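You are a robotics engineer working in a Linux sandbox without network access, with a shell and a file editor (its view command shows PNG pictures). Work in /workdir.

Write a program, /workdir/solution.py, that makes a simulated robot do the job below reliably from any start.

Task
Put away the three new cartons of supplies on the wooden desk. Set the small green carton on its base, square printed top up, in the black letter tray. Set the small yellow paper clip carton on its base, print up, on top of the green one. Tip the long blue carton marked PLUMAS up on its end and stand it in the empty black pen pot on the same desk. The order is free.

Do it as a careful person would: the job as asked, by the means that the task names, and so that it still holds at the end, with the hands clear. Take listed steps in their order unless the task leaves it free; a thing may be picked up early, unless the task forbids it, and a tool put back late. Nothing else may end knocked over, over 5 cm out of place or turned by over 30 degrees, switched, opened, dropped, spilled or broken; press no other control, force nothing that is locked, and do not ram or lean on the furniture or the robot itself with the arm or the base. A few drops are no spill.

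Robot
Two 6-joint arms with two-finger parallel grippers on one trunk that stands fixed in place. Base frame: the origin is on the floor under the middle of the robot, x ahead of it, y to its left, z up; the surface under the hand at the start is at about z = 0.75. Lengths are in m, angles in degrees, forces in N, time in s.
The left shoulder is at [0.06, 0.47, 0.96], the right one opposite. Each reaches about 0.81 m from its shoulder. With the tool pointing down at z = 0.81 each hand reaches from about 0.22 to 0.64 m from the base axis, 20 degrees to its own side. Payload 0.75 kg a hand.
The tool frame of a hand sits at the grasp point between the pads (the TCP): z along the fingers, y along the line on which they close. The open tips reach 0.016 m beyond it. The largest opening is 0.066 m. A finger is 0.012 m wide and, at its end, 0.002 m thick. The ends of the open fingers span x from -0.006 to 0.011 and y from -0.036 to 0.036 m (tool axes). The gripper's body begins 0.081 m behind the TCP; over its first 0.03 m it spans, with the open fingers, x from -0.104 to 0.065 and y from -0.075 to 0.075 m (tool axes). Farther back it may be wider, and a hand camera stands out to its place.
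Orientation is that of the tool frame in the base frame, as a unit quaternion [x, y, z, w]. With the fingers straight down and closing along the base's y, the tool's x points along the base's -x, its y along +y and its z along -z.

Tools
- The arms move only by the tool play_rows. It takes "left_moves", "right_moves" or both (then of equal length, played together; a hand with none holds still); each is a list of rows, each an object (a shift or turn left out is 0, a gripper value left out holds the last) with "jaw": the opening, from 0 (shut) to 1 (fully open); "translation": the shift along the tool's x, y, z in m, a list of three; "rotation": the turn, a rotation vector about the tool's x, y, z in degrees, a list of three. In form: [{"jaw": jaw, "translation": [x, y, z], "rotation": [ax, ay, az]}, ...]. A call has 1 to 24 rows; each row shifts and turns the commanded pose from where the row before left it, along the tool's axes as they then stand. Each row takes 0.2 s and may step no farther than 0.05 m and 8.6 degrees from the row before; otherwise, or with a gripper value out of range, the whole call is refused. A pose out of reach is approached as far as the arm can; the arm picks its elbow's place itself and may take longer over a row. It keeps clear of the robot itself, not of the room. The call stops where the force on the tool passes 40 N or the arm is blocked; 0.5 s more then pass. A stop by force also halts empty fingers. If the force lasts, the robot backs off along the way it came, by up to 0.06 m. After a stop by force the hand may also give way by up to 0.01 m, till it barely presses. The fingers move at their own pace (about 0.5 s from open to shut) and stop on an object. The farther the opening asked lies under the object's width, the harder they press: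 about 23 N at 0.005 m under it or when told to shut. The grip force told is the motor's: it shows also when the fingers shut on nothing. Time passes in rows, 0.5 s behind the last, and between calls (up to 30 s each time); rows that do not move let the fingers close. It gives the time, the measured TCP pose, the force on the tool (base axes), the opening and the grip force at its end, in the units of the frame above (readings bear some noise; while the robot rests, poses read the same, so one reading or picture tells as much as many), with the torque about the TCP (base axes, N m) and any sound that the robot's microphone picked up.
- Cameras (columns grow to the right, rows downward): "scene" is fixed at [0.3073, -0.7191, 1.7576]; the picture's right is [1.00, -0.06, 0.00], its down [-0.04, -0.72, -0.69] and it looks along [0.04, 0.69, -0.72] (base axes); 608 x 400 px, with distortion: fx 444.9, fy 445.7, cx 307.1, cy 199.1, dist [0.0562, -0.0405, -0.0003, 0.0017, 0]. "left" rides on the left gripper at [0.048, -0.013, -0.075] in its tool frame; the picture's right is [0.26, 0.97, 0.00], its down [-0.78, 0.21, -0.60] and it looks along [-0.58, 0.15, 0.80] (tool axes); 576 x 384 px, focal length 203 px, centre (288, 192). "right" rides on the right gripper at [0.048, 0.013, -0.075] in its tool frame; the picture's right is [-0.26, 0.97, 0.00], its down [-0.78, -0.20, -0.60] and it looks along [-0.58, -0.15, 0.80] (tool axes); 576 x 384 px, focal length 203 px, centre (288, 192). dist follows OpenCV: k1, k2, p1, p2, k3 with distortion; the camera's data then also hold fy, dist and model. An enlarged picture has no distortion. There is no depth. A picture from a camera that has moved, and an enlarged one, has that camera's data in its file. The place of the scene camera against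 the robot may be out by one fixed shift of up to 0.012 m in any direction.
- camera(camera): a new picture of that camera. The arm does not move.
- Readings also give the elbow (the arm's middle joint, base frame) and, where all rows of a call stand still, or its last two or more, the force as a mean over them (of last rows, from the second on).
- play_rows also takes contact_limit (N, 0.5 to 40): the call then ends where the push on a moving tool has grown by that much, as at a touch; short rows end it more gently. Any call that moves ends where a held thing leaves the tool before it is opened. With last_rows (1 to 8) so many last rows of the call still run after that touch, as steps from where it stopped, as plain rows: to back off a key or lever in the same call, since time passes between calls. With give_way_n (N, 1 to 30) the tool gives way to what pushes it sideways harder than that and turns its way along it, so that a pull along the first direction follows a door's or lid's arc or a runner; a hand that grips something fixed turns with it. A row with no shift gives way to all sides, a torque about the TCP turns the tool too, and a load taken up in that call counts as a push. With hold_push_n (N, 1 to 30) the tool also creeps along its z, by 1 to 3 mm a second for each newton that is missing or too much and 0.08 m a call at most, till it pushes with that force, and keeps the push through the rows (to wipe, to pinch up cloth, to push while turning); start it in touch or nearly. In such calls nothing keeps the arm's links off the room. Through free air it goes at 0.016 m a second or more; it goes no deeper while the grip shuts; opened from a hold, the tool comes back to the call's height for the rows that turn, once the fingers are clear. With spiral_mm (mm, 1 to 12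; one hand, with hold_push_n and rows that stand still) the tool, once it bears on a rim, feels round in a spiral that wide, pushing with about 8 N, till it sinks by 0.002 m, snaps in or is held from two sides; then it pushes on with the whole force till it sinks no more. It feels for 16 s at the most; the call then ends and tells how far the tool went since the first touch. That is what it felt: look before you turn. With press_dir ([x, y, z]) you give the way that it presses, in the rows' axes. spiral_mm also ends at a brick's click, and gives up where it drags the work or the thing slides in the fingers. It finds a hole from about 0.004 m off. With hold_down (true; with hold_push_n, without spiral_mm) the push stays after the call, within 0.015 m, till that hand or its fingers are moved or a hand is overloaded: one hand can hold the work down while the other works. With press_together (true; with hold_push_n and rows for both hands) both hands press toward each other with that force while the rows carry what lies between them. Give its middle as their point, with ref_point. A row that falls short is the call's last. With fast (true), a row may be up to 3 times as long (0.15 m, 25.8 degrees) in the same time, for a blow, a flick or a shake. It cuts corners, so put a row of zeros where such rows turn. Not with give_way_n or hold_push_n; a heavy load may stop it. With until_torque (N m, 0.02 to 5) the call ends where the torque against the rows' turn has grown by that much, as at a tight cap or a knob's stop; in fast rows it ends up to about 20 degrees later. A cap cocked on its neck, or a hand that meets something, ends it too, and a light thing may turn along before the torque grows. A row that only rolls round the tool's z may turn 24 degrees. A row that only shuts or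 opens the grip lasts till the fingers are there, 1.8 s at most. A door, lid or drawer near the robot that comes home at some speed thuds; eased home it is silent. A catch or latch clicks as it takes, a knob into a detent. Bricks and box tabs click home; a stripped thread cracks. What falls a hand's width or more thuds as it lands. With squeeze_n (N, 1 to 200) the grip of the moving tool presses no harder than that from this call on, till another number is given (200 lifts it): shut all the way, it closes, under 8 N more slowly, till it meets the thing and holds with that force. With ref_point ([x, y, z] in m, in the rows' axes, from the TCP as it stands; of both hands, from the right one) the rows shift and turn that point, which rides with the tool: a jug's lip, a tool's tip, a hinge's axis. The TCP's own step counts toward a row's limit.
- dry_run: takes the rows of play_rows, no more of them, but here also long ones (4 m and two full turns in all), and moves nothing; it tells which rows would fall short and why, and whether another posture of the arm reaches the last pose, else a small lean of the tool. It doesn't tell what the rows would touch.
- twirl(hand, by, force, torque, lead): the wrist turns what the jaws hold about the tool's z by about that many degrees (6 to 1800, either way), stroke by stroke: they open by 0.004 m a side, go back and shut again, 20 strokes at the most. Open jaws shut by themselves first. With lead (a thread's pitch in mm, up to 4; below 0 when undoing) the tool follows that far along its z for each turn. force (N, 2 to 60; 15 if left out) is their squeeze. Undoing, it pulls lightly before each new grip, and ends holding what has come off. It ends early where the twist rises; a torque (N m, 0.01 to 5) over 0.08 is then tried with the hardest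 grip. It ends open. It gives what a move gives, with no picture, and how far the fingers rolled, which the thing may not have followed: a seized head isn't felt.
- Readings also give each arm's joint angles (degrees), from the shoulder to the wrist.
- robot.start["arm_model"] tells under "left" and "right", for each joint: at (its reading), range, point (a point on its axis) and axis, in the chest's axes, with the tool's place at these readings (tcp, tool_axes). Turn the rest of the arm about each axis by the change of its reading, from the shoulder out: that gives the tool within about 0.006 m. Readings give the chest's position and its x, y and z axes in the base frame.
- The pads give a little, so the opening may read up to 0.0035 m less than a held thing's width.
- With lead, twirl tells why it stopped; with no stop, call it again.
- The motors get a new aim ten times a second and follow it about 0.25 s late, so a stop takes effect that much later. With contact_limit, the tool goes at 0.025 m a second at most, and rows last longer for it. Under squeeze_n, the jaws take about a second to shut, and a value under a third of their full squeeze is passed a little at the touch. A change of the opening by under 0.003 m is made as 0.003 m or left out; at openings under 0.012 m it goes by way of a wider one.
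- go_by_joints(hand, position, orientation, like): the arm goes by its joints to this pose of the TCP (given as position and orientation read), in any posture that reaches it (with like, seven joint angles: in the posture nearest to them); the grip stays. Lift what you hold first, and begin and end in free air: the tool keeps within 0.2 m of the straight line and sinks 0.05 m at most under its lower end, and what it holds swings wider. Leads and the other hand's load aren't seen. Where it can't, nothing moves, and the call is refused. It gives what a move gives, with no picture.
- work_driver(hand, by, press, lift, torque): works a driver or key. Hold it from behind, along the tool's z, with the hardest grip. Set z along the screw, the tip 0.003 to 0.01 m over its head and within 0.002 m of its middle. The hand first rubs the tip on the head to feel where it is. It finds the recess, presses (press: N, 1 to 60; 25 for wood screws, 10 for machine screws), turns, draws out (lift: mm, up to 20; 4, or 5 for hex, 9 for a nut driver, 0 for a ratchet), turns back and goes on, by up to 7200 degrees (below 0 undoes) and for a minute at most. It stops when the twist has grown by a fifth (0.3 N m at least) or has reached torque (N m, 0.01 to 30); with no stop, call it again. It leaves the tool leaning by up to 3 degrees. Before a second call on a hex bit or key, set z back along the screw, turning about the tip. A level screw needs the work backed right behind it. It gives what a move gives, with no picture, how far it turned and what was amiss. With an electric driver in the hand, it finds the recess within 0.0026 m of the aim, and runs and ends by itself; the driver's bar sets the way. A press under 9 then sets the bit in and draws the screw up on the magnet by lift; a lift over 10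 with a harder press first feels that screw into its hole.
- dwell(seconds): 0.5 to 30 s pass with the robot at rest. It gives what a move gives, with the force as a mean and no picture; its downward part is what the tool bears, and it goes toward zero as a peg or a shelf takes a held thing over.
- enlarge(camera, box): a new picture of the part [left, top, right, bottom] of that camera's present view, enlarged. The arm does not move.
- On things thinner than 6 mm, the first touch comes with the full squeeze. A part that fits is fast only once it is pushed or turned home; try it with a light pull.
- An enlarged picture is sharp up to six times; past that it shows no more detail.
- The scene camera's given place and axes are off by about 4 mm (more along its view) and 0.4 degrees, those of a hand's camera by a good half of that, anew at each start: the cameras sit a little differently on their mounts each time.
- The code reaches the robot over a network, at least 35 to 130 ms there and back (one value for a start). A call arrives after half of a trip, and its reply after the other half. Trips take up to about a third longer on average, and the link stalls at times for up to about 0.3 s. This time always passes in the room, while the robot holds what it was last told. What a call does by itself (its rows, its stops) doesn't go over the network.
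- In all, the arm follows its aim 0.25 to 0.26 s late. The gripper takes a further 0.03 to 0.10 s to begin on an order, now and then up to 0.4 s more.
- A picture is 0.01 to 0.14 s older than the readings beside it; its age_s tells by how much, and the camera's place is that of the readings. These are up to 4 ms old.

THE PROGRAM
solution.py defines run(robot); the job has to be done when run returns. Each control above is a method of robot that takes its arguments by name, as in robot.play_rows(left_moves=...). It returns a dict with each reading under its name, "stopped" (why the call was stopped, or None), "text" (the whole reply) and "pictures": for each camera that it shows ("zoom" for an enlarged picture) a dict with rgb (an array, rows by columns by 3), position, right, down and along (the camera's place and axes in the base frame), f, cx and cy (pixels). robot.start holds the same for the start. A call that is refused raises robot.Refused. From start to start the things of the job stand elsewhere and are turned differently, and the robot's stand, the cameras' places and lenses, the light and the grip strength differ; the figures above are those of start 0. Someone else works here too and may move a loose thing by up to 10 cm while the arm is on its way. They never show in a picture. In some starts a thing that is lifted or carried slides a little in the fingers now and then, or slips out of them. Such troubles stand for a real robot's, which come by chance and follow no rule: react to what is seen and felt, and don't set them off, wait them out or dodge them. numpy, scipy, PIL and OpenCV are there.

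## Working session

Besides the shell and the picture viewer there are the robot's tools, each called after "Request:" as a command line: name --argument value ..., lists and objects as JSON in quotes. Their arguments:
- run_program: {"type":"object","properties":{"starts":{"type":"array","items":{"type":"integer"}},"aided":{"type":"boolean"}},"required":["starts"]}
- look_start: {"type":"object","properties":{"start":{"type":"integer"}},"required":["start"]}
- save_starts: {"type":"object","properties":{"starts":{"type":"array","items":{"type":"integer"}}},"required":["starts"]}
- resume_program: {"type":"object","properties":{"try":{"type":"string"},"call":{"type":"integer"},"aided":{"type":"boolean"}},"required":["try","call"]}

Start 0 reads:
t: 0.0
left_position: [0.3275, 0.1366, 1.0551]
left_orientation: [0.0, 1.0, 0.004, -0.004]
left_contact_force: [0.2, 0.9, 1.0]
left_torque: [0.04, 0.04, 0.02]
left_width: 0.0659
left_grip_force: 0.1
left_joint angles: [51.3, 14.0, 0.0, 72.5, 0.0, 94.1, 51.2]
left_elbow: [0.1421, 0.3679, 1.237]
right_position: [0.3231, -0.1455, 1.0332]
right_orientation: [0.0, 1.0, -0.005, -0.004]
right_contact_force: [-0.2, 1.1, 0.6]
right_torque: [-0.01, 0.01, 0.0]
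right_width: 0.0659
right_grip_force: 0.0
right_joint angles: [51.0, 12.0, 0.0, 79.5, 0.0, 89.3, 50.9]
right_elbow: [0.1361, -0.3758, 1.2409]
chest position: [-0.0001, -0.0, 0.9601]
chest axes: [[1.0, 0.0, 0.0], [0.0, 1.0, 0.0], [0.0, 0.0, 1.0]]
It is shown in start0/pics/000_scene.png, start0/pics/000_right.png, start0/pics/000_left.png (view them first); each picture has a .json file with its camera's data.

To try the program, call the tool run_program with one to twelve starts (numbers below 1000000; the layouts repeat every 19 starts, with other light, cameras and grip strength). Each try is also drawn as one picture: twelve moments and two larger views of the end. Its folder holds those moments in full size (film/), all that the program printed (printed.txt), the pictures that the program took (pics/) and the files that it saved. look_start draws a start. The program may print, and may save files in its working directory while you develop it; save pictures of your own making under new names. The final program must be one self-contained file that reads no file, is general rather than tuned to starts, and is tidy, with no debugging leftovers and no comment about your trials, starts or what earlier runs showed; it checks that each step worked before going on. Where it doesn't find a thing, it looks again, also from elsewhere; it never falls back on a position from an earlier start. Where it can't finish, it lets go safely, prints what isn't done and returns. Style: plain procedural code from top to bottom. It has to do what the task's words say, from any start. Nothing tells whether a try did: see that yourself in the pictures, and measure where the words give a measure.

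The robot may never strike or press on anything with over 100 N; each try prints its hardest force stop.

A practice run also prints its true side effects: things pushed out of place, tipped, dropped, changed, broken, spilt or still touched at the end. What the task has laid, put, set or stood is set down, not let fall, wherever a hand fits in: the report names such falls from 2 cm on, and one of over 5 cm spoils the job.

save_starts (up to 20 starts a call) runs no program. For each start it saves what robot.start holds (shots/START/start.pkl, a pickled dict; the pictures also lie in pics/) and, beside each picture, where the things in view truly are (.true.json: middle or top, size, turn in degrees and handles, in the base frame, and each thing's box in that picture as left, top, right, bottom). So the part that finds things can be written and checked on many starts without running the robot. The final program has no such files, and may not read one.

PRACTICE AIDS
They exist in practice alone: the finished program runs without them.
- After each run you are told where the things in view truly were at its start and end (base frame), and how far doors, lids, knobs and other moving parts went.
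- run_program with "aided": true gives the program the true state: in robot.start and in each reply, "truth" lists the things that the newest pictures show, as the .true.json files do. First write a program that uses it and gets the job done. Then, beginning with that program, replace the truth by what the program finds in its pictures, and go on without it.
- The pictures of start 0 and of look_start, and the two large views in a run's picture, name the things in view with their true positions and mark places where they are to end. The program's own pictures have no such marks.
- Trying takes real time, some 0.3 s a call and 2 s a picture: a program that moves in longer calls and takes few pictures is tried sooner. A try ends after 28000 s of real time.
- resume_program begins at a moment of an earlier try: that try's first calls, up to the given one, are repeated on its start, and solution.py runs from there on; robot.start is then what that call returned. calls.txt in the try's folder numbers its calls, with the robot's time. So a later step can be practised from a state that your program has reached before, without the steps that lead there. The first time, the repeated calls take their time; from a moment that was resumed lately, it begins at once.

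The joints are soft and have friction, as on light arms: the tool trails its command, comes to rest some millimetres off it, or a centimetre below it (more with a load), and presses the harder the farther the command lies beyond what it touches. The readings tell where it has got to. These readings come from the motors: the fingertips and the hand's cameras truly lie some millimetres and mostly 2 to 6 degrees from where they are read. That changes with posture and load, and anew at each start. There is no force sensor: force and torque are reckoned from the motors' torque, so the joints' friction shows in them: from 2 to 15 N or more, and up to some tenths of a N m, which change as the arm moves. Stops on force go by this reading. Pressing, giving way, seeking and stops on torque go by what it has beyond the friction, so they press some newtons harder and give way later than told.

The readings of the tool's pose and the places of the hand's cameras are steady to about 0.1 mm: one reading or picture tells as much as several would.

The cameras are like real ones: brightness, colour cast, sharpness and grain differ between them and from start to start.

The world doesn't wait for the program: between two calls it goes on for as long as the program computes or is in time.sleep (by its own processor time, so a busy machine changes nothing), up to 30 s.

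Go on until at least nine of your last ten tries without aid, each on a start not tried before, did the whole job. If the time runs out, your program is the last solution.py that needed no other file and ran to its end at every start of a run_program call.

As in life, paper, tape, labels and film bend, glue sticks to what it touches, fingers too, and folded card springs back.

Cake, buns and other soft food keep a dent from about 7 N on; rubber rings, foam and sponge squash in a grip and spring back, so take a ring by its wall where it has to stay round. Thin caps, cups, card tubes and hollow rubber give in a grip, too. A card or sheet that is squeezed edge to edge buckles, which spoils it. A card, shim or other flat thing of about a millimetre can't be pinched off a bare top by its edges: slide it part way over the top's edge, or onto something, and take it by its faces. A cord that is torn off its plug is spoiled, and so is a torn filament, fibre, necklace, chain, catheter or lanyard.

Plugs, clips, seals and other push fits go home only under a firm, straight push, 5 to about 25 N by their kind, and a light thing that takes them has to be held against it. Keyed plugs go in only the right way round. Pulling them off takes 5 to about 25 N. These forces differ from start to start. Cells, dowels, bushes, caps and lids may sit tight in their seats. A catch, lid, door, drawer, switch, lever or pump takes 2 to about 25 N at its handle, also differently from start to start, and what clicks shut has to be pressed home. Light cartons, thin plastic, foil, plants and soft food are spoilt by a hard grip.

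```bash
cd /workdir; ls -laR . | head -50; cat start0/pics/*.json; nproc; free -g; python3 -c "import sys, numpy, scipy, cv2; print(sys.version, numpy.__version__, scipy.__version__, cv2.__version__)"
```

```text
.:
total 16
drwxr-xr-x  4 agent agent 4096 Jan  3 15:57 .
drwxr-xr-x 22 root  root  4096 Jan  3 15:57 ..
drwxr-xr-x  2 agent agent 4096 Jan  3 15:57 pics
drwxr-xr-x  3 agent agent 4096 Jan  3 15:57 start0

./pics:
total 8
drwxr-xr-x 2 agent agent 4096 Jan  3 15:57 .
drwxr-xr-x 4 agent agent 4096 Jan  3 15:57 ..

./start0:
total 12
drwxr-xr-x 3 agent agent 4096 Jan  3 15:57 .
drwxr-xr-x 4 agent agent 4096 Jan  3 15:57 ..
drwxr-xr-x 2 agent agent 4096 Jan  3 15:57 pics

./start0/pics:
total 1052
drwxr-xr-x 2 agent agent   4096 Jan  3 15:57 .
drwxr-xr-x 3 agent agent   4096 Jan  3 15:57 ..
-rw-r--r-- 1 agent agent    197 Jan  1  1970 000_left.json
-rw-r--r-- 1 agent agent 344243 Jan  1  1970 000_left.png
-rw-r--r-- 1 agent agent    198 Jan  1  1970 000_right.json
-rw-r--r-- 1 agent agent 328235 Jan  1  1970 000_right.png
-rw-r--r-- 1 agent agent    276 Jan  1  1970 000_scene.json
-rw-r--r-- 1 agent agent 375434 Jan  1  1970 000_scene.png
{"position": [0.2808, 0.1231, 1.1296], "right": [-0.2563, 0.9665, 0.0102], "down": [0.7793, 0.2004, 0.5938], "along": [0.5718, 0.1602, -0.8046], "f": 202.6, "cx": 288.0, "cy": 192.0, "age_s": 0.05}{"position": [0.2751, -0.1331, 1.1079], "right": [0.2542, 0.967, -0.0132], "down": [0.7813, -0.1973, 0.5922], "along": [0.57, -0.1608, -0.8057], "f": 202.6, "cx": 288.0, "cy": 192.0, "age_s": 0.044}{"position": [0.3073, -0.7191, 1.7576], "right": [0.9981, -0.061, 0.0], "down": [-0.0439, -0.719, -0.6936], "along": [0.0423, 0.6923, -0.7204], "f": 444.9, "cx": 307.1, "cy": 199.1, "fy": 445.7, "dist": [0.0562, -0.0405, -0.0003, 0.0017, 0], "model":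 "radial", "age_s": 0.076}2
               total        used        free      shared  buff/cache   available
Mem:               3           0           3           0           0           3
Swap:              0           0           0
3.13.15 (main, Aug  5 2026, 12:25:43) [GCC 15.3.0] 2.3.5 1.16.1 4.12.0
```

View /workdir/start0/pics/000_scene.png

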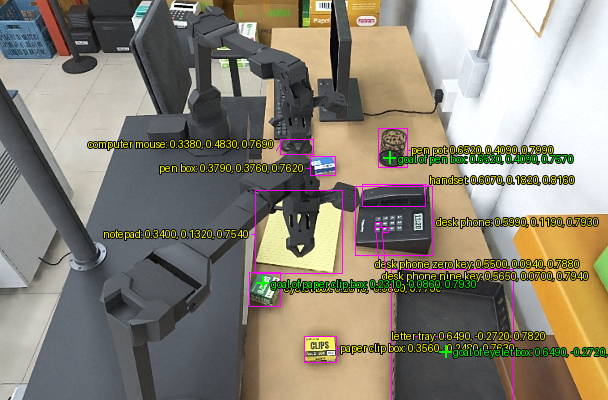

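View /workdir/start0/pics/000_right.png

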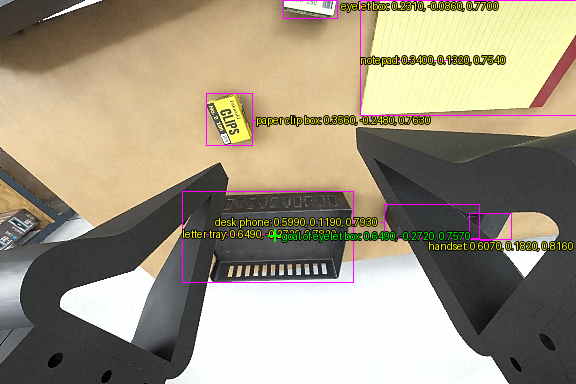

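View /workdir/start0/pics/000_left.png

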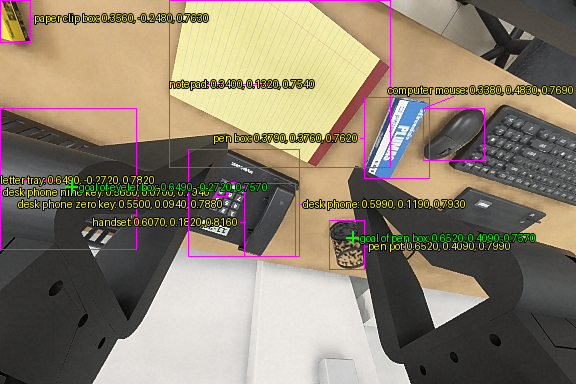

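Request:
save_starts --starts '[0,1,2,3,4,5,6,7,8,9,10,11,12,13,14,15,16,17,18]'

```text
shots/0: start.pkl, pics/000_scene.true.json, pics/000_right.true.json, pics/000_left.true.json
shots/1: start.pkl, pics/000_scene.true.json, pics/000_right.true.json, pics/000_left.true.json
shots/2: start.pkl, pics/000_scene.true.json, pics/000_right.true.json, pics/000_left.true.json
shots/3: start.pkl, pics/000_scene.true.json, pics/000_right.true.json, pics/000_left.true.json
shots/4: start.pkl, pics/000_scene.true.json, pics/000_right.true.json, pics/000_left.true.json
shots/5: start.pkl, pics/000_scene.true.json, pics/000_right.true.json, pics/000_left.true.json
shots/6: start.pkl, pics/000_scene.true.json, pics/000_right.true.json, pics/000_left.true.json
shots/7: start.pkl, pics/000_scene.true.json, pics/000_right.true.json, pics/000_left.true.json
shots/8: start.pkl, pics/000_scene.true.json, pics/000_right.true.json, pics/000_left.true.json
shots/9: start.pkl, pics/000_scene.true.json, pics/000_right.true.json, pics/000_left.true.json
shots/10: start.pkl, pics/000_scene.true.json, pics/000_right.true.json, pics/000_left.true.json
shots/11: start.pkl, pics/000_scene.true.json, pics/000_right.true.json, pics/000_left.true.json
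shots/12: start.pkl, pics/000_scene.true.json, pics/000_right.true.json, pics/000_left.true.json
shots/13: start.pkl, pics/000_scene.true.json, pics/000_right.true.json, pics/000_left.true.json
shots/14: start.pkl, pics/000_scene.true.json, pics/000_right.true.json, pics/000_left.true.json
shots/15: start.pkl, pics/000_scene.true.json, pics/000_right.true.json, pics/000_left.true.json
shots/16: start.pkl, pics/000_scene.true.json, pics/000_right.true.json, pics/000_left.true.json
shots/17: start.pkl, pics/000_scene.true.json, pics/000_right.true.json, pics/000_left.true.json
shots/18: start.pkl, pics/000_scene.true.json, pics/000_right.true.json, pics/000_left.true.json
```

```bash
cd /workdir; ls shots/0 shots/0/pics; cat shots/0/pics/000_scene.true.json; echo; python3 -c "
import pickle,pprint
d=pickle.load(open('shots/0/start.pkl','rb'))
for k,v in d.items():
    if k=='pictures':
        for c,p in v.items(): print(c,{a:(b if a!='rgb' else b.shape) for a,b in p.items()})
    else: print(k, repr(v))
"
```

```text
shots/0:
pics
start.pkl

shots/0/pics:
000_left.json
000_left.png
000_left.true.json
000_right.json
000_right.png
000_right.true.json
000_scene.json
000_scene.png
000_scene.true.json
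{"time_s": 0.0, "things": [{"name": "eyelet box", "centre": [0.231, -0.086, 0.77], "size": [0.06, 0.06, 0.04], "yaw": 67.0, "tilt": 0, "foot_top_z": [0.75, 0.79], "box": [249, 272, 280, 306]}, {"name": "letter tray", "centre": [0.649, -0.272, 0.782], "size": [0.255, 0.345, 0.065], "yaw": -13.0, "tilt": 0, "foot_top_z": [0.75, 0.815], "box": [391, 269, 513, 404]}, {"name": "paper clip box", "centre": [0.356, -0.248, 0.763], "size": [0.07, 0.048, 0.026], "yaw": -1.0, "tilt": 0, "foot_top_z": [0.75, 0.776], "box": [304, 336, 336, 362]}, {"name": "pen box", "centre": [0.379, 0.376, 0.762], "size": [0.155, 0.055, 0.024], "yaw": 9.0, "tilt": 0, "foot_top_z": [0.75, 0.774], "box": [310, 156, 335, 175]}, {"name": "pen pot", "centre": [0.652, 0.409, 0.799], "size": [0.08, 0.08, 0.098], "yaw": 12.0, "tilt": 0, "foot_top_z": [0.75, 0.848], "box": [378, 128, 407, 167]}, {"name": "notepad", "centre": [0.34, 0.132, 0.754], "size": [0.21, 0.297, 0.008], "yaw": -13.0, "tilt": 0, "foot_top_z": [0.75, 0.758], "box": [255, 190, 342, 273]}, {"name": "desk phone zero key", "centre": [0.55, 0.094, 0.788], "handles": [[0.55, 0.094, 0.79]], "moves": "slides", "axis": [0.27, -0.06, -0.96], "now": -0.0, "shut_open": [0.0, 0.002], "box": [375, 222, 381, 227]}, {"name": "desk phone nine key", "centre": [0.565, 0.07, 0.794], "handles": [[0.564, 0.071, 0.795]], "moves": "slides", "axis": [0.27, -0.06, -0.96], "now": -0.0, "shut_open": [0.0, 0.002], "box": [382, 227, 388, 232]}, {"name": "handset", "centre": [0.607, 0.182, 0.816], "size": [0.046, 0.179, 0.038], "yaw": -103.0, "tilt": 16, "foot_top_z": [0.773, 0.859], "handles": [[0.604, 0.183, 0.824]], "box": [362, 184, 425, 206]}, {"name": "desk phone", "centre": [0.599, 0.119, 0.793], "size": [0.19, 0.2, 0.086], "yaw": -103.0, "tilt": 0, "foot_top_z":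 [0.75, 0.836], "box": [355, 186, 432, 255]}, {"name": "computer mouse", "centre": [0.338, 0.483, 0.769], "size": [0.063, 0.112, 0.038], "yaw": -101.0, "tilt": 0, "foot_top_z": [0.75, 0.788], "box": [280, 139, 313, 154]}]}
stopped None
text 't: 0.0\nleft_position: [0.3275, 0.1366, 1.0551]\nleft_orientation: [0.0, 1.0, 0.004, -0.004]\nleft_contact_force: [0.2, 0.9, 1.0]\nleft_torque: [0.04, 0.04, 0.02]\nleft_width: 0.0659\nleft_grip_force: 0.1\nleft_joint angles: [51.3, 14.0, 0.0, 72.5, 0.0, 94.1, 51.2]\nleft_elbow: [0.1421, 0.3679, 1.237]\nright_position: [0.3231, -0.1455, 1.0332]\nright_orientation: [0.0, 1.0, -0.005, -0.004]\nright_contact_force: [-0.2, 1.1, 0.6]\nright_torque: [-0.01, 0.01, 0.0]\nright_width: 0.0659\nright_grip_force: 0.0\nright_joint angles: [51.0, 12.0, 0.0, 79.5, 0.0, 89.3, 50.9]\nright_elbow: [0.1361, -0.3758, 1.2409]\nchest position: [-0.0001, -0.0, 0.9601]\nchest axes: [[1.0, 0.0, 0.0], [0.0, 1.0, 0.0], [0.0, 0.0, 1.0]]'
t 0.0
left_position [0.3275, 0.1366, 1.0551]
left_orientation [0.0, 1.0, 0.004, -0.004]
left_contact_force [0.2, 0.9, 1.0]
left_torque [0.04, 0.04, 0.02]
left_width 0.0659
left_grip_force 0.1
left_joint angles [51.3, 14.0, 0.0, 72.5, 0.0, 94.1, 51.2]
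left_elbow [0.1421, 0.3679, 1.237]
right_position [0.3231, -0.1455, 1.0332]
right_orientation [0.0, 1.0, -0.005, -0.004]
right_contact_force [-0.2, 1.1, 0.6]
right_torque [-0.01, 0.01, 0.0]
right_width 0.0659
right_grip_force 0.0
right_joint angles [51.0, 12.0, 0.0, 79.5, 0.0, 89.3, 50.9]
right_elbow [0.1361, -0.3758, 1.2409]
chest position [-0.0001, -0.0, 0.9601]
chest axes [[1.0, 0.0, 0.0], [0.0, 1.0, 0.0], [0.0, 0.0, 1.0]]
scene {'position': array([ 0.3073, -0.7191,  1.7576]), 'right': array([ 0.9981, -0.061 ,  0.    ]), 'down': array([-0.0439, -0.719 , -0.6936]), 'along': array([ 0.0423,  0.6923, -0.7204]), 'f': 444.9, 'cx': 307.1, 'cy': 199.1, 'fy': 445.7, 'dist': array([ 0.0562, -0.0405, -0.0003,  0.0017,  0.    ]), 'model': 'radial', 'age_s': 0.076, 'rgb': (400, 608, 3)}
right {'position': array([ 0.2751, -0.1331,  1.1079]), 'right': array([ 0.2542,  0.967 , -0.0132]), 'down': array([ 0.7813, -0.1973,  0.5922]), 'along': array([ 0.57  , -0.1608, -0.8057]), 'f': 202.6, 'cx': 288.0, 'cy': 192.0, 'age_s': 0.044, 'rgb': (384, 576, 3)}
left {'position': array([0.2808, 0.1231, 1.1296]), 'right': array([-0.2563,  0.9665,  0.0102]), 'down': array([0.7793, 0.2004, 0.5938]), 'along': array([ 0.5718,  0.1602, -0.8046]), 'f': 202.6, 'cx': 288.0, 'cy': 192.0, 'age_s': 0.05, 'rgb': (384, 576, 3)}
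arm_model {'left': {'at': [51.25, 13.97, 0.0, 72.55, 0.02, 94.12, 51.18], 'range': [[-175.0, 175.0], [-104.0, 70.0], [0.0, 0.0], [2.0, 178.0], [-175.0, 175.0], [-105.0, 126.0], [-175.0, 175.0]], 'point': [[0.06, 0.47, -0.0481], [0.06, 0.47, 0.0], [0.06, 0.47, 0.0], [0.1415, 0.3684, 0.2767], [0.2664, 0.2127, 0.2889], [0.3289, 0.1349, 0.295], [0.3282, 0.1358, 0.1902]], 'axis': [[0.0, 0.0, -1.0], [0.7799, 0.6259, 0.0], [0.0, 0.0, 0.0], [0.7799, 0.6259, 0.0], [-0.6247, 0.7785, -0.0607], [0.7799, 0.6259, -0.0004], [0.0073, -0.0085, 0.9999]], 'slides': [False, False, False, False, False, False, False], 'tcp': [0.3275, 0.1366, 0.0952], 'tool_axes': [[-1.0, 0.0005, 0.0065], [0.0006, 1.0, 0.0085], [-0.0065, 0.0085, -0.9999]]}, 'right': {'at': [50.99, 12.03, 0.0, 79.51, 0.03, 89.32, 50.9], 'range': [[-175.0, 175.0], [-104.0, 70.0], [0.0, 0.0], [2.0, 178.0], [-175.0, 175.0], [-105.0, 126.0], [-175.0, 175.0]], 'point': [[0.06, -0.47, -0.048], [0.06, -0.47, 0.0], [0.06, -0.47, 0.0], [0.136, -0.3762, 0.281], [0.2619, -0.2208, 0.2756], [0.3248, -0.1431, 0.2729], [0.3237, -0.1443, 0.1682]], 'axis': [[0.0, 0.0, 1.0], [-0.7771, 0.6294, 0.0], [0.0, 0.0, 0.0], [-0.7771, 0.6294, 0.0], [0.6292, 0.7768, -0.0269], [-0.777, 0.6294, 0.0006], [-0.0099, -0.0113, -0.9999]], 'slides': [False, False, False, False, False, False, False], 'tcp': [0.3229, -0.1454, 0.0732], 'tool_axes': [[-1.0, -0.0008, 0.0091], [-0.0009, 0.9999, -0.0113], [-0.0091, -0.0113, -0.9999]]}}
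```

```bash
cd /workdir; cat > tab.py <<'E'
import json,pickle,glob,numpy as np
for s in range(19):
    T={}
    for c in ['scene','left','right']:
        for t in json.load(open(f'shots/{s}/pics/000_{c}.true.json'))['things']:
            T.setdefault(t['name'],t)
    d=pickle.load(open(f'shots/{s}/start.pkl','rb'))
    print(s,'cam',d['pictures']['scene']['position'],d['pictures']['scene']['along'],d['pictures']['scene']['f'],d['pictures']['scene']['rgb'].shape,'L',d['left_position'],'R',d['right_position'],d['chest position'])
    for n,t in T.items():
        if 'key' in n or n=='handset': continue
        print('    ',n.ljust(16),t.get('centre'),t.get('size'),t.get('yaw'),t.get('tilt'),t.get('foot_top_z'))
E
python3 tab.py
python3 -c "
from PIL import Image
for k,ss in enumerate([range(0,6),range(6,12),range(12,19)]):
    ss=list(ss)
    im=Image.new('RGB',(608*3,400*((len(ss)+2)//3)))
    for i,s in enumerate(ss):
        im.paste(Image.open(f'shots/{s}/pics/000_scene.png'),((i%3)*608,(i//3)*400))
    im.save(f'm{k}.png')
"
```

```text
0 cam [ 0.3073 -0.7191  1.7576] [ 0.0423  0.6923 -0.7204] 444.9 (400, 608, 3) L [0.3275, 0.1366, 1.0551] R [0.3231, -0.1455, 1.0332] [-0.0001, -0.0, 0.9601]
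     eyelet box       [0.231, -0.086, 0.77] [0.06, 0.06, 0.04] 67.0 0 [0.75, 0.79]
     letter tray      [0.649, -0.272, 0.782] [0.255, 0.345, 0.065] -13.0 0 [0.75, 0.815]
     paper clip box   [0.356, -0.248, 0.763] [0.07, 0.048, 0.026] -1.0 0 [0.75, 0.776]
     pen box          [0.379, 0.376, 0.762] [0.155, 0.055, 0.024] 9.0 0 [0.75, 0.774]
     pen pot          [0.652, 0.409, 0.799] [0.08, 0.08, 0.098] 12.0 0 [0.75, 0.848]
     notepad          [0.34, 0.132, 0.754] [0.21, 0.297, 0.008] -13.0 0 [0.75, 0.758]
     desk phone       [0.599, 0.119, 0.793] [0.19, 0.2, 0.086] -103.0 0 [0.75, 0.836]
     computer mouse   [0.338, 0.483, 0.769] [0.063, 0.112, 0.038] -101.0 0 [0.75, 0.788]
1 cam [-0.0647 -0.7874  1.5039] [ 0.5383  0.5857 -0.606 ] 361.4 (400, 608, 3) L [0.3542, 0.02, 1.0324] R [0.2763, -0.2221, 1.1382] [-0.0, -0.0001, 0.9601]
     eyelet box       [0.302, -0.283, 0.77] [0.06, 0.06, 0.04] -70.0 0 [0.75, 0.79]
     letter tray      [0.698, -0.33, 0.782] [0.255, 0.345, 0.065] 89.0 0 [0.75, 0.815]
     paper clip box   [0.251, -0.515, 0.763] [0.07, 0.048, 0.026] 148.0 0 [0.75, 0.776]
     pen box          [0.591, 0.169, 0.762] [0.155, 0.055, 0.024] 73.0 0 [0.75, 0.774]
     pen pot          [0.752, 0.212, 0.799] [0.08, 0.08, 0.098] -179.0 0 [0.75, 0.848]
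     notepad          [0.365, -0.052, 0.754] [0.21, 0.297, 0.008] -13.0 0 [0.75, 0.758]
     computer mouse   [0.363, 0.299, 0.769] [0.063, 0.112, 0.038] -101.0 0 [0.75, 0.788]
     desk phone       [0.625, -0.065, 0.793] [0.19, 0.2, 0.086] -103.0 0 [0.75, 0.836]
2 cam [ 0.183  -0.9214  1.5214] [ 0.3855  0.7553 -0.5301] 448.6 (400, 608, 3) L [0.2743, 0.0951, 1.0561] R [0.2596, -0.1304, 1.1088] [-0.0001, 0.0, 0.9601]
     eyelet box       [0.383, -0.117, 0.77] [0.06, 0.06, 0.04] 15.0 0 [0.75, 0.79]
     letter tray      [0.695, -0.296, 0.782] [0.255, 0.345, 0.065] 45.0 0 [0.75, 0.815]
     paper clip box   [0.323, -0.283, 0.763] [0.07, 0.048, 0.026] -47.0 0 [0.75, 0.776]
     pen box          [0.421, 0.407, 0.762] [0.155, 0.055, 0.024] 175.0 0 [0.75, 0.774]
     pen pot          [0.741, 0.468, 0.799] [0.08, 0.08, 0.098] 62.0 0 [0.75, 0.848]
     notepad          [0.398, 0.172, 0.754] [0.21, 0.297, 0.008] -9.0 0 [0.75, 0.758]
3 cam [ 0.0648 -0.9713  1.9861] [ 0.2195  0.6585 -0.7199] 480.1 (400, 608, 3) L [0.3301, 0.1295, 1.0331] R [0.2614, -0.1265, 1.0901] [0.0, 0.0001, 0.96]
     eyelet box       [0.274, -0.182, 0.77] [0.06, 0.06, 0.04] 13.0 0 [0.75, 0.79]
     letter tray      [0.57, -0.353, 0.782] [0.255, 0.345, 0.065] 106.0 0 [0.75, 0.815]
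     paper clip box   [0.282, -0.398, 0.763] [0.07, 0.048, 0.026] 155.0 0 [0.75, 0.776]
     pen box          [0.557, 0.402, 0.762] [0.155, 0.055, 0.024] 9.0 0 [0.75, 0.774]
     pen pot          [0.711, 0.408, 0.799] [0.08, 0.08, 0.098] 166.0 0 [0.75, 0.848]
     notepad          [0.342, 0.086, 0.754] [0.21, 0.297, 0.008] -14.0 0 [0.75, 0.758]
     desk phone       [0.602, 0.07, 0.793] [0.19, 0.2, 0.086] -104.0 0 [0.75, 0.836]
     computer mouse   [0.344, 0.436, 0.769] [0.063, 0.112, 0.038] -102.0 0 [0.75, 0.788]
4 cam [0.7948 0.6106 1.8031] [-0.1588 -0.5365 -0.8288] 404.2 (400, 608, 3) L [0.2852, 0.0517, 1.0842] R [0.3007, -0.1885, 1.0843] [-0.0001, 0.0001, 0.96]
     eyelet box       [0.475, -0.285, 0.77] [0.06, 0.06, 0.04] -178.0 0 [0.75, 0.79]
     letter tray      [0.733, -0.331, 0.782] [0.255, 0.345, 0.065] -123.0 0 [0.75, 0.815]
     paper clip box   [0.37, -0.352, 0.763] [0.07, 0.048, 0.026] 70.0 0 [0.75, 0.776]
     pen box          [0.592, 0.356, 0.762] [0.155, 0.055, 0.024] -100.0 0 [0.75, 0.774]
     pen pot          [0.707, 0.313, 0.799] [0.08, 0.08, 0.098] -105.0 0 [0.75, 0.848]
     notepad          [0.445, 0.099, 0.754] [0.21, 0.297, 0.008] -11.0 0 [0.75, 0.758]
5 cam [ 0.4483 -0.8737  1.614 ] [-0.052   0.7611 -0.6465] 418.4 (400, 608, 3) L [0.3403, 0.1008, 1.0328] R [0.3313, -0.1247, 1.033] [0.0001, -0.0002, 0.96]
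     eyelet box       [0.33, -0.126, 0.77] [0.06, 0.06, 0.04] -95.0 0 [0.75, 0.79]
     letter tray      [0.67, -0.274, 0.782] [0.255, 0.345, 0.065] 64.0 0 [0.75, 0.815]
     paper clip box   [0.4, -0.366, 0.763] [0.07, 0.048, 0.026] -57.0 0 [0.75, 0.776]
     pen box          [0.551, 0.415, 0.762] [0.155, 0.055, 0.024] -11.0 0 [0.75, 0.774]
     pen pot          [0.697, 0.353, 0.799] [0.08, 0.08, 0.098] -176.0 0 [0.75, 0.848]
     notepad          [0.335, 0.154, 0.754] [0.21, 0.297, 0.008] -5.0 0 [0.75, 0.758]
     desk phone       [0.594, 0.178, 0.793] [0.19, 0.2, 0.086] -95.0 0 [0.75, 0.836]
6 cam [-0.1249  0.6394  1.5864] [ 0.5247 -0.5871 -0.6164] 465.9 (400, 608, 3) L [0.2812, 0.0715, 1.0965] R [0.2895, -0.2046, 1.1196] [-0.0, 0.0, 0.9598]
     eyelet box       [0.26, -0.245, 0.77] [0.06, 0.06, 0.04] 137.0 0 [0.75, 0.79]
     letter tray      [0.685, -0.287, 0.782] [0.255, 0.345, 0.065] 137.0 0 [0.75, 0.815]
     paper clip box   [0.352, -0.286, 0.763] [0.07, 0.048, 0.026] 82.0 0 [0.75, 0.776]
     pen box          [0.562, 0.331, 0.762] [0.155, 0.055, 0.024] 156.0 0 [0.75, 0.774]
     pen pot          [0.738, 0.349, 0.799] [0.08, 0.08, 0.098] 134.0 0 [0.75, 0.848]
     notepad          [0.339, 0.144, 0.754] [0.21, 0.297, 0.008] -10.0 0 [0.75, 0.758]
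7 cam [ 0.2186 -0.8388  2.1236] [ 0.1554  0.6024 -0.7829] 530.2 (400, 608, 3) L [0.2602, 0.1282, 1.0801] R [0.3281, -0.1331, 1.0329] [-0.0001, -0.0, 0.9601]
     eyelet box       [0.337, -0.124, 0.77] [0.06, 0.06, 0.04] -157.0 0 [0.75, 0.79]
     letter tray      [0.656, -0.307, 0.782] [0.255, 0.345, 0.065] -121.0 0 [0.75, 0.815]
     paper clip box   [0.36, -0.215, 0.763] [0.07, 0.048, 0.026] 72.0 0 [0.75, 0.776]
     pen box          [0.39, 0.39, 0.762] [0.155, 0.055, 0.024] 159.0 0 [0.75, 0.774]
     pen pot          [0.769, 0.37, 0.799] [0.08, 0.08, 0.098] 9.0 0 [0.75, 0.848]
     notepad          [0.35, 0.149, 0.754] [0.21, 0.297, 0.008] -6.0 0 [0.75, 0.758]
8 cam [-0.1151  0.9045  1.8056] [ 0.3637 -0.4441 -0.8189] 421.2 (400, 608, 3) L [0.1859, 0.4696, 0.9119] R [0.1887, -0.4703, 0.9142] [0.002, -0.012, 0.96]
     eyelet box       [0.457, 0.053, 0.77] [0.06, 0.06, 0.04] 58.0 0 [0.75, 0.79]
     letter tray      [0.678, 0.267, 0.782] [0.255, 0.345, 0.065] -143.0 0 [0.75, 0.815]
     paper clip box   [0.353, -0.071, 0.763] [0.07, 0.048, 0.026] 169.0 0 [0.75, 0.776]
     pen box          [0.176, 0.718, 0.762] [0.155, 0.055, 0.024] 13.0 0 [0.75, 0.774]
     pen pot          [0.336, 0.833, 0.799] [0.08, 0.08, 0.098] -165.0 0 [0.75, 0.848]
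     notepad          [0.185, 0.356, 0.754] [0.21, 0.297, 0.008] 29.0 0 [0.75, 0.758]
     desk phone       [0.388, 0.519, 0.793] [0.19, 0.2, 0.086] -61.0 0 [0.75, 0.836]
     computer mouse   [-0.05, 0.614, 0.769] [0.063, 0.112, 0.038] -57.0 15 [0.742, 0.797]
9 cam [0.6342 0.7513 1.6521] [-0.0875 -0.6538 -0.7516] 425.1 (400, 608, 3) L [0.2812, 0.0718, 1.0947] R [0.3017, -0.1866, 1.1284] [0.0, 0.0001, 0.9601]
     eyelet box       [0.318, -0.256, 0.77] [0.06, 0.06, 0.04] 31.0 0 [0.75, 0.79]
     letter tray      [0.618, -0.28, 0.782] [0.255, 0.345, 0.065] -109.0 0 [0.75, 0.815]
     paper clip box   [0.235, -0.363, 0.763] [0.07, 0.048, 0.026] -54.0 0 [0.75, 0.776]
     pen box          [0.593, 0.299, 0.762] [0.155, 0.055, 0.024] -65.0 0 [0.75, 0.774]
     pen pot          [0.803, 0.371, 0.799] [0.08, 0.08, 0.098] -16.0 0 [0.75, 0.848]
     notepad          [0.34, 0.09, 0.754] [0.21, 0.297, 0.008] -10.0 0 [0.75, 0.758]
10 cam [0.2236 0.4842 1.8781] [ 0.2138 -0.4869 -0.8469] 415.6 (400, 608, 3) L [0.3538, 0.0255, 1.0321] R [0.3408, -0.3587, 1.1285] [0.0001, 0.0001, 0.9599]
     eyelet box       [0.247, -0.293, 0.77] [0.06, 0.06, 0.04] 53.0 0 [0.75, 0.79]
     letter tray      [0.647, -0.466, 0.782] [0.255, 0.345, 0.065] -75.0 0 [0.75, 0.815]
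     paper clip box   [0.353, -0.433, 0.763] [0.07, 0.048, 0.026] 108.0 0 [0.75, 0.776]
     pen box          [0.586, 0.285, 0.762] [0.155, 0.055, 0.024] 113.0 0 [0.75, 0.774]
     pen pot          [0.758, 0.243, 0.799] [0.08, 0.08, 0.098] 105.0 0 [0.75, 0.848]
     notepad          [0.412, 0.005, 0.754] [0.21, 0.297, 0.008] -14.0 0 [0.75, 0.758]
     desk phone       [0.671, -0.015, 0.793] [0.19, 0.2, 0.086] -104.0 0 [0.75, 0.836]
     computer mouse   [0.419, 0.355, 0.769] [0.063, 0.112, 0.038] -102.0 0 [0.75, 0.788]
11 cam [0.5766 0.794  2.1227] [-0.0458 -0.54   -0.8404] 498.3 (400, 608, 3) L [0.3431, 0.0858, 1.0328] R [0.2994, -0.1901, 1.1294] [0.0001, -0.0001, 0.9599]
     eyelet box       [0.382, -0.238, 0.77] [0.06, 0.06, 0.04] 78.0 0 [0.75, 0.79]
     letter tray      [0.678, -0.34, 0.782] [0.255, 0.345, 0.065] 66.0 0 [0.75, 0.815]
     paper clip box   [0.355, -0.45, 0.763] [0.07, 0.048, 0.026] -130.0 0 [0.75, 0.776]
     pen box          [0.456, 0.355, 0.762] [0.155, 0.055, 0.024] 104.0 0 [0.75, 0.774]
     pen pot          [0.664, 0.355, 0.799] [0.08, 0.08, 0.098] -19.0 0 [0.75, 0.848]
     notepad          [0.355, 0.018, 0.754] [0.21, 0.297, 0.008] -7.0 0 [0.75, 0.758]
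     computer mouse   [0.319, 0.367, 0.769] [0.063, 0.112, 0.038] -95.0 0 [0.75, 0.788]
     desk phone       [0.615, 0.03, 0.793] [0.19, 0.2, 0.086] -97.0 0 [0.75, 0.836]
12 cam [-0.4278  0.8503  1.7495] [ 0.5616 -0.3978 -0.7255] 451.8 (400, 608, 3) L [0.1886, 0.4695, 0.9134] R [0.1886, -0.4708, 0.9146] [0.0049, -0.0174, 0.9598]
     eyelet box       [0.299, 0.117, 0.77] [0.06, 0.06, 0.04] 129.0 0 [0.75, 0.79]
     letter tray      [0.728, 0.275, 0.782] [0.255, 0.345, 0.065] 68.0 0 [0.75, 0.815]
     paper clip box   [0.489, 0.023, 0.763] [0.07, 0.048, 0.026] 92.0 0 [0.75, 0.776]
     pen box          [0.073, 0.639, 0.762] [0.155, 0.055, 0.024] -71.0 0 [0.75, 0.774]
     pen pot          [0.108, 0.793, 0.799] [0.08, 0.08, 0.098] -58.0 0 [0.75, 0.848]
     notepad          [0.182, 0.343, 0.754] [0.21, 0.297, 0.008] 41.0 0 [0.75, 0.758]
     desk phone       [0.347, 0.544, 0.793] [0.19, 0.2, 0.086] -49.0 0 [0.75, 0.836]
13 cam [0.401  0.7897 1.6134] [ 0.1348 -0.6908 -0.7103] 418.5 (400, 608, 3) L [0.2831, 0.0654, 1.095] R [0.4094, -0.2546, 1.0338] [-0.0001, 0.0002, 0.9601]
     eyelet box       [0.339, -0.178, 0.77] [0.06, 0.06, 0.04] 141.0 0 [0.75, 0.79]
     letter tray      [0.678, -0.319, 0.782] [0.255, 0.345, 0.065] -4.0 0 [0.75, 0.815]
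     paper clip box   [0.443, -0.314, 0.763] [0.07, 0.048, 0.026] -81.0 0 [0.75, 0.776]
     pen box          [0.565, 0.349, 0.762] [0.155, 0.055, 0.024] 87.0 0 [0.75, 0.774]
     pen pot          [0.769, 0.249, 0.799] [0.08, 0.08, 0.098] -125.0 0 [0.75, 0.848]
     notepad          [0.46, 0.06, 0.754] [0.21, 0.297, 0.008] -11.0 0 [0.75, 0.758]
14 cam [ 0.2624 -1.2663  1.7629] [ 0.2116  0.8021 -0.5584] 530.2 (400, 608, 3) L [0.3529, 0.0339, 1.0313] R [0.3015, -0.1857, 1.0851] [0.0, 0.0002, 0.96]
     eyelet box       [0.467, -0.359, 0.77] [0.06, 0.06, 0.04] 85.0 0 [0.75, 0.79]
     letter tray      [0.731, -0.414, 0.782] [0.255, 0.345, 0.065] 89.0 0 [0.75, 0.815]
     paper clip box   [0.328, -0.332, 0.763] [0.07, 0.048, 0.026] -34.0 0 [0.75, 0.776]
     pen box          [0.603, 0.371, 0.762] [0.155, 0.055, 0.024] 110.0 0 [0.75, 0.774]
     pen pot          [0.742, 0.254, 0.799] [0.08, 0.08, 0.098] -164.0 0 [0.75, 0.848]
     notepad          [0.401, 0.022, 0.754] [0.21, 0.297, 0.008] -7.0 0 [0.75, 0.758]
     desk phone       [0.66, 0.038, 0.793] [0.19, 0.2, 0.086] -97.0 0 [0.75, 0.836]
     computer mouse   [0.36, 0.37, 0.769] [0.063, 0.112, 0.038] -95.0 0 [0.75, 0.788]
15 cam [-0.1211  0.7198  2.0786] [ 0.3975 -0.5001 -0.7694] 530.2 (400, 608, 3) L [0.3528, 0.0333, 1.0318] R [0.3038, -0.1821, 1.0975] [0.0001, 0.0001, 0.96]
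     eyelet box       [0.265, -0.219, 0.77] [0.06, 0.06, 0.04] 114.0 0 [0.75, 0.79]
     letter tray      [0.635, -0.462, 0.782] [0.255, 0.345, 0.065] 136.0 0 [0.75, 0.815]
     paper clip box   [0.349, -0.486, 0.763] [0.07, 0.048, 0.026] 101.0 0 [0.75, 0.776]
     pen box          [0.573, 0.385, 0.762] [0.155, 0.055, 0.024] 13.0 0 [0.75, 0.774]
     pen pot          [0.73, 0.363, 0.799] [0.08, 0.08, 0.098] 105.0 0 [0.75, 0.848]
     notepad          [0.358, 0.038, 0.754] [0.21, 0.297, 0.008] -13.0 0 [0.75, 0.758]
     desk phone       [0.617, 0.026, 0.793] [0.19, 0.2, 0.086] -103.0 0 [0.75, 0.836]
     computer mouse   [0.354, 0.389, 0.769] [0.063, 0.112, 0.038] -101.0 0 [0.75, 0.788]
16 cam [0.8728 0.7549 1.6621] [-0.3432 -0.6197 -0.7058] 444.0 (400, 608, 3) L [0.3471, 0.0723, 1.0315] R [0.369, -0.1965, 1.0335] [0.0001, -0.0002, 0.9598]
     eyelet box       [0.272, -0.145, 0.77] [0.06, 0.06, 0.04] -133.0 0 [0.75, 0.79]
     letter tray      [0.64, -0.332, 0.782] [0.255, 0.345, 0.065] 101.0 0 [0.75, 0.815]
     paper clip box   [0.374, -0.381, 0.763] [0.07, 0.048, 0.026] -30.0 0 [0.75, 0.776]
     pen box          [0.504, 0.423, 0.762] [0.155, 0.055, 0.024] -54.0 0 [0.75, 0.774]
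     pen pot          [0.763, 0.29, 0.799] [0.08, 0.08, 0.098] 133.0 0 [0.75, 0.848]
     notepad          [0.334, 0.094, 0.754] [0.21, 0.297, 0.008] -15.0 0 [0.75, 0.758]
     desk phone       [0.593, 0.073, 0.793] [0.19, 0.2, 0.086] -105.0 0 [0.75, 0.836]
17 cam [-0.5436  0.4071  1.9004] [ 0.6655  0.0108 -0.7463] 527.0 (400, 608, 3) L [0.1871, 0.4695, 0.9131] R [0.1875, -0.4706, 0.9133] [0.0044, -0.0168, 0.9599]
     eyelet box       [0.46, 0.191, 0.77] [0.06, 0.06, 0.04] 43.0 0 [0.75, 0.79]
     letter tray      [0.771, 0.348, 0.782] [0.255, 0.345, 0.065] 32.0 0 [0.75, 0.815]
     paper clip box   [0.401, 0.104, 0.763] [0.07, 0.048, 0.026] 180.0 0 [0.75, 0.776]
     pen box          [0.075, 0.704, 0.762] [0.155, 0.055, 0.024] -31.0 0 [0.75, 0.774]
     pen pot          [0.25, 0.874, 0.799] [0.08, 0.08, 0.098] 175.0 0 [0.75, 0.848]
     notepad          [0.196, 0.367, 0.754] [0.21, 0.297, 0.008] 40.0 0 [0.75, 0.758]
     desk phone       [0.365, 0.564, 0.793] [0.19, 0.2, 0.086] -50.0 0 [0.75, 0.836]
     computer mouse   [-0.082, 0.569, 0.769] [0.063, 0.112, 0.038] -48.0 14 [0.743, 0.795]
18 cam [0.0697 0.6831 1.7988] [ 0.3477 -0.5013 -0.7923] 423.3 (400, 608, 3) L [0.3288, 0.1325, 1.0337] R [0.2763, -0.0874, 1.0778] [0.0001, 0.0002, 0.96]
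     eyelet box       [0.287, -0.168, 0.77] [0.06, 0.06, 0.04] -47.0 0 [0.75, 0.79]
     letter tray      [0.707, -0.254, 0.782] [0.255, 0.345, 0.065] -6.0 0 [0.75, 0.815]
     paper clip box   [0.267, -0.337, 0.763] [0.07, 0.048, 0.026] 30.0 0 [0.75, 0.776]
     pen box          [0.524, 0.475, 0.762] [0.155, 0.055, 0.024] -120.0 0 [0.75, 0.774]
     pen pot          [0.806, 0.457, 0.799] [0.08, 0.08, 0.098] -122.0 0 [0.75, 0.848]
     notepad          [0.374, 0.152, 0.754] [0.21, 0.297, 0.008] -10.0 0 [0.75, 0.758]
     desk phone       [0.634, 0.152, 0.793] [0.19, 0.2, 0.086] -100.0 0 [0.75, 0.836]
```

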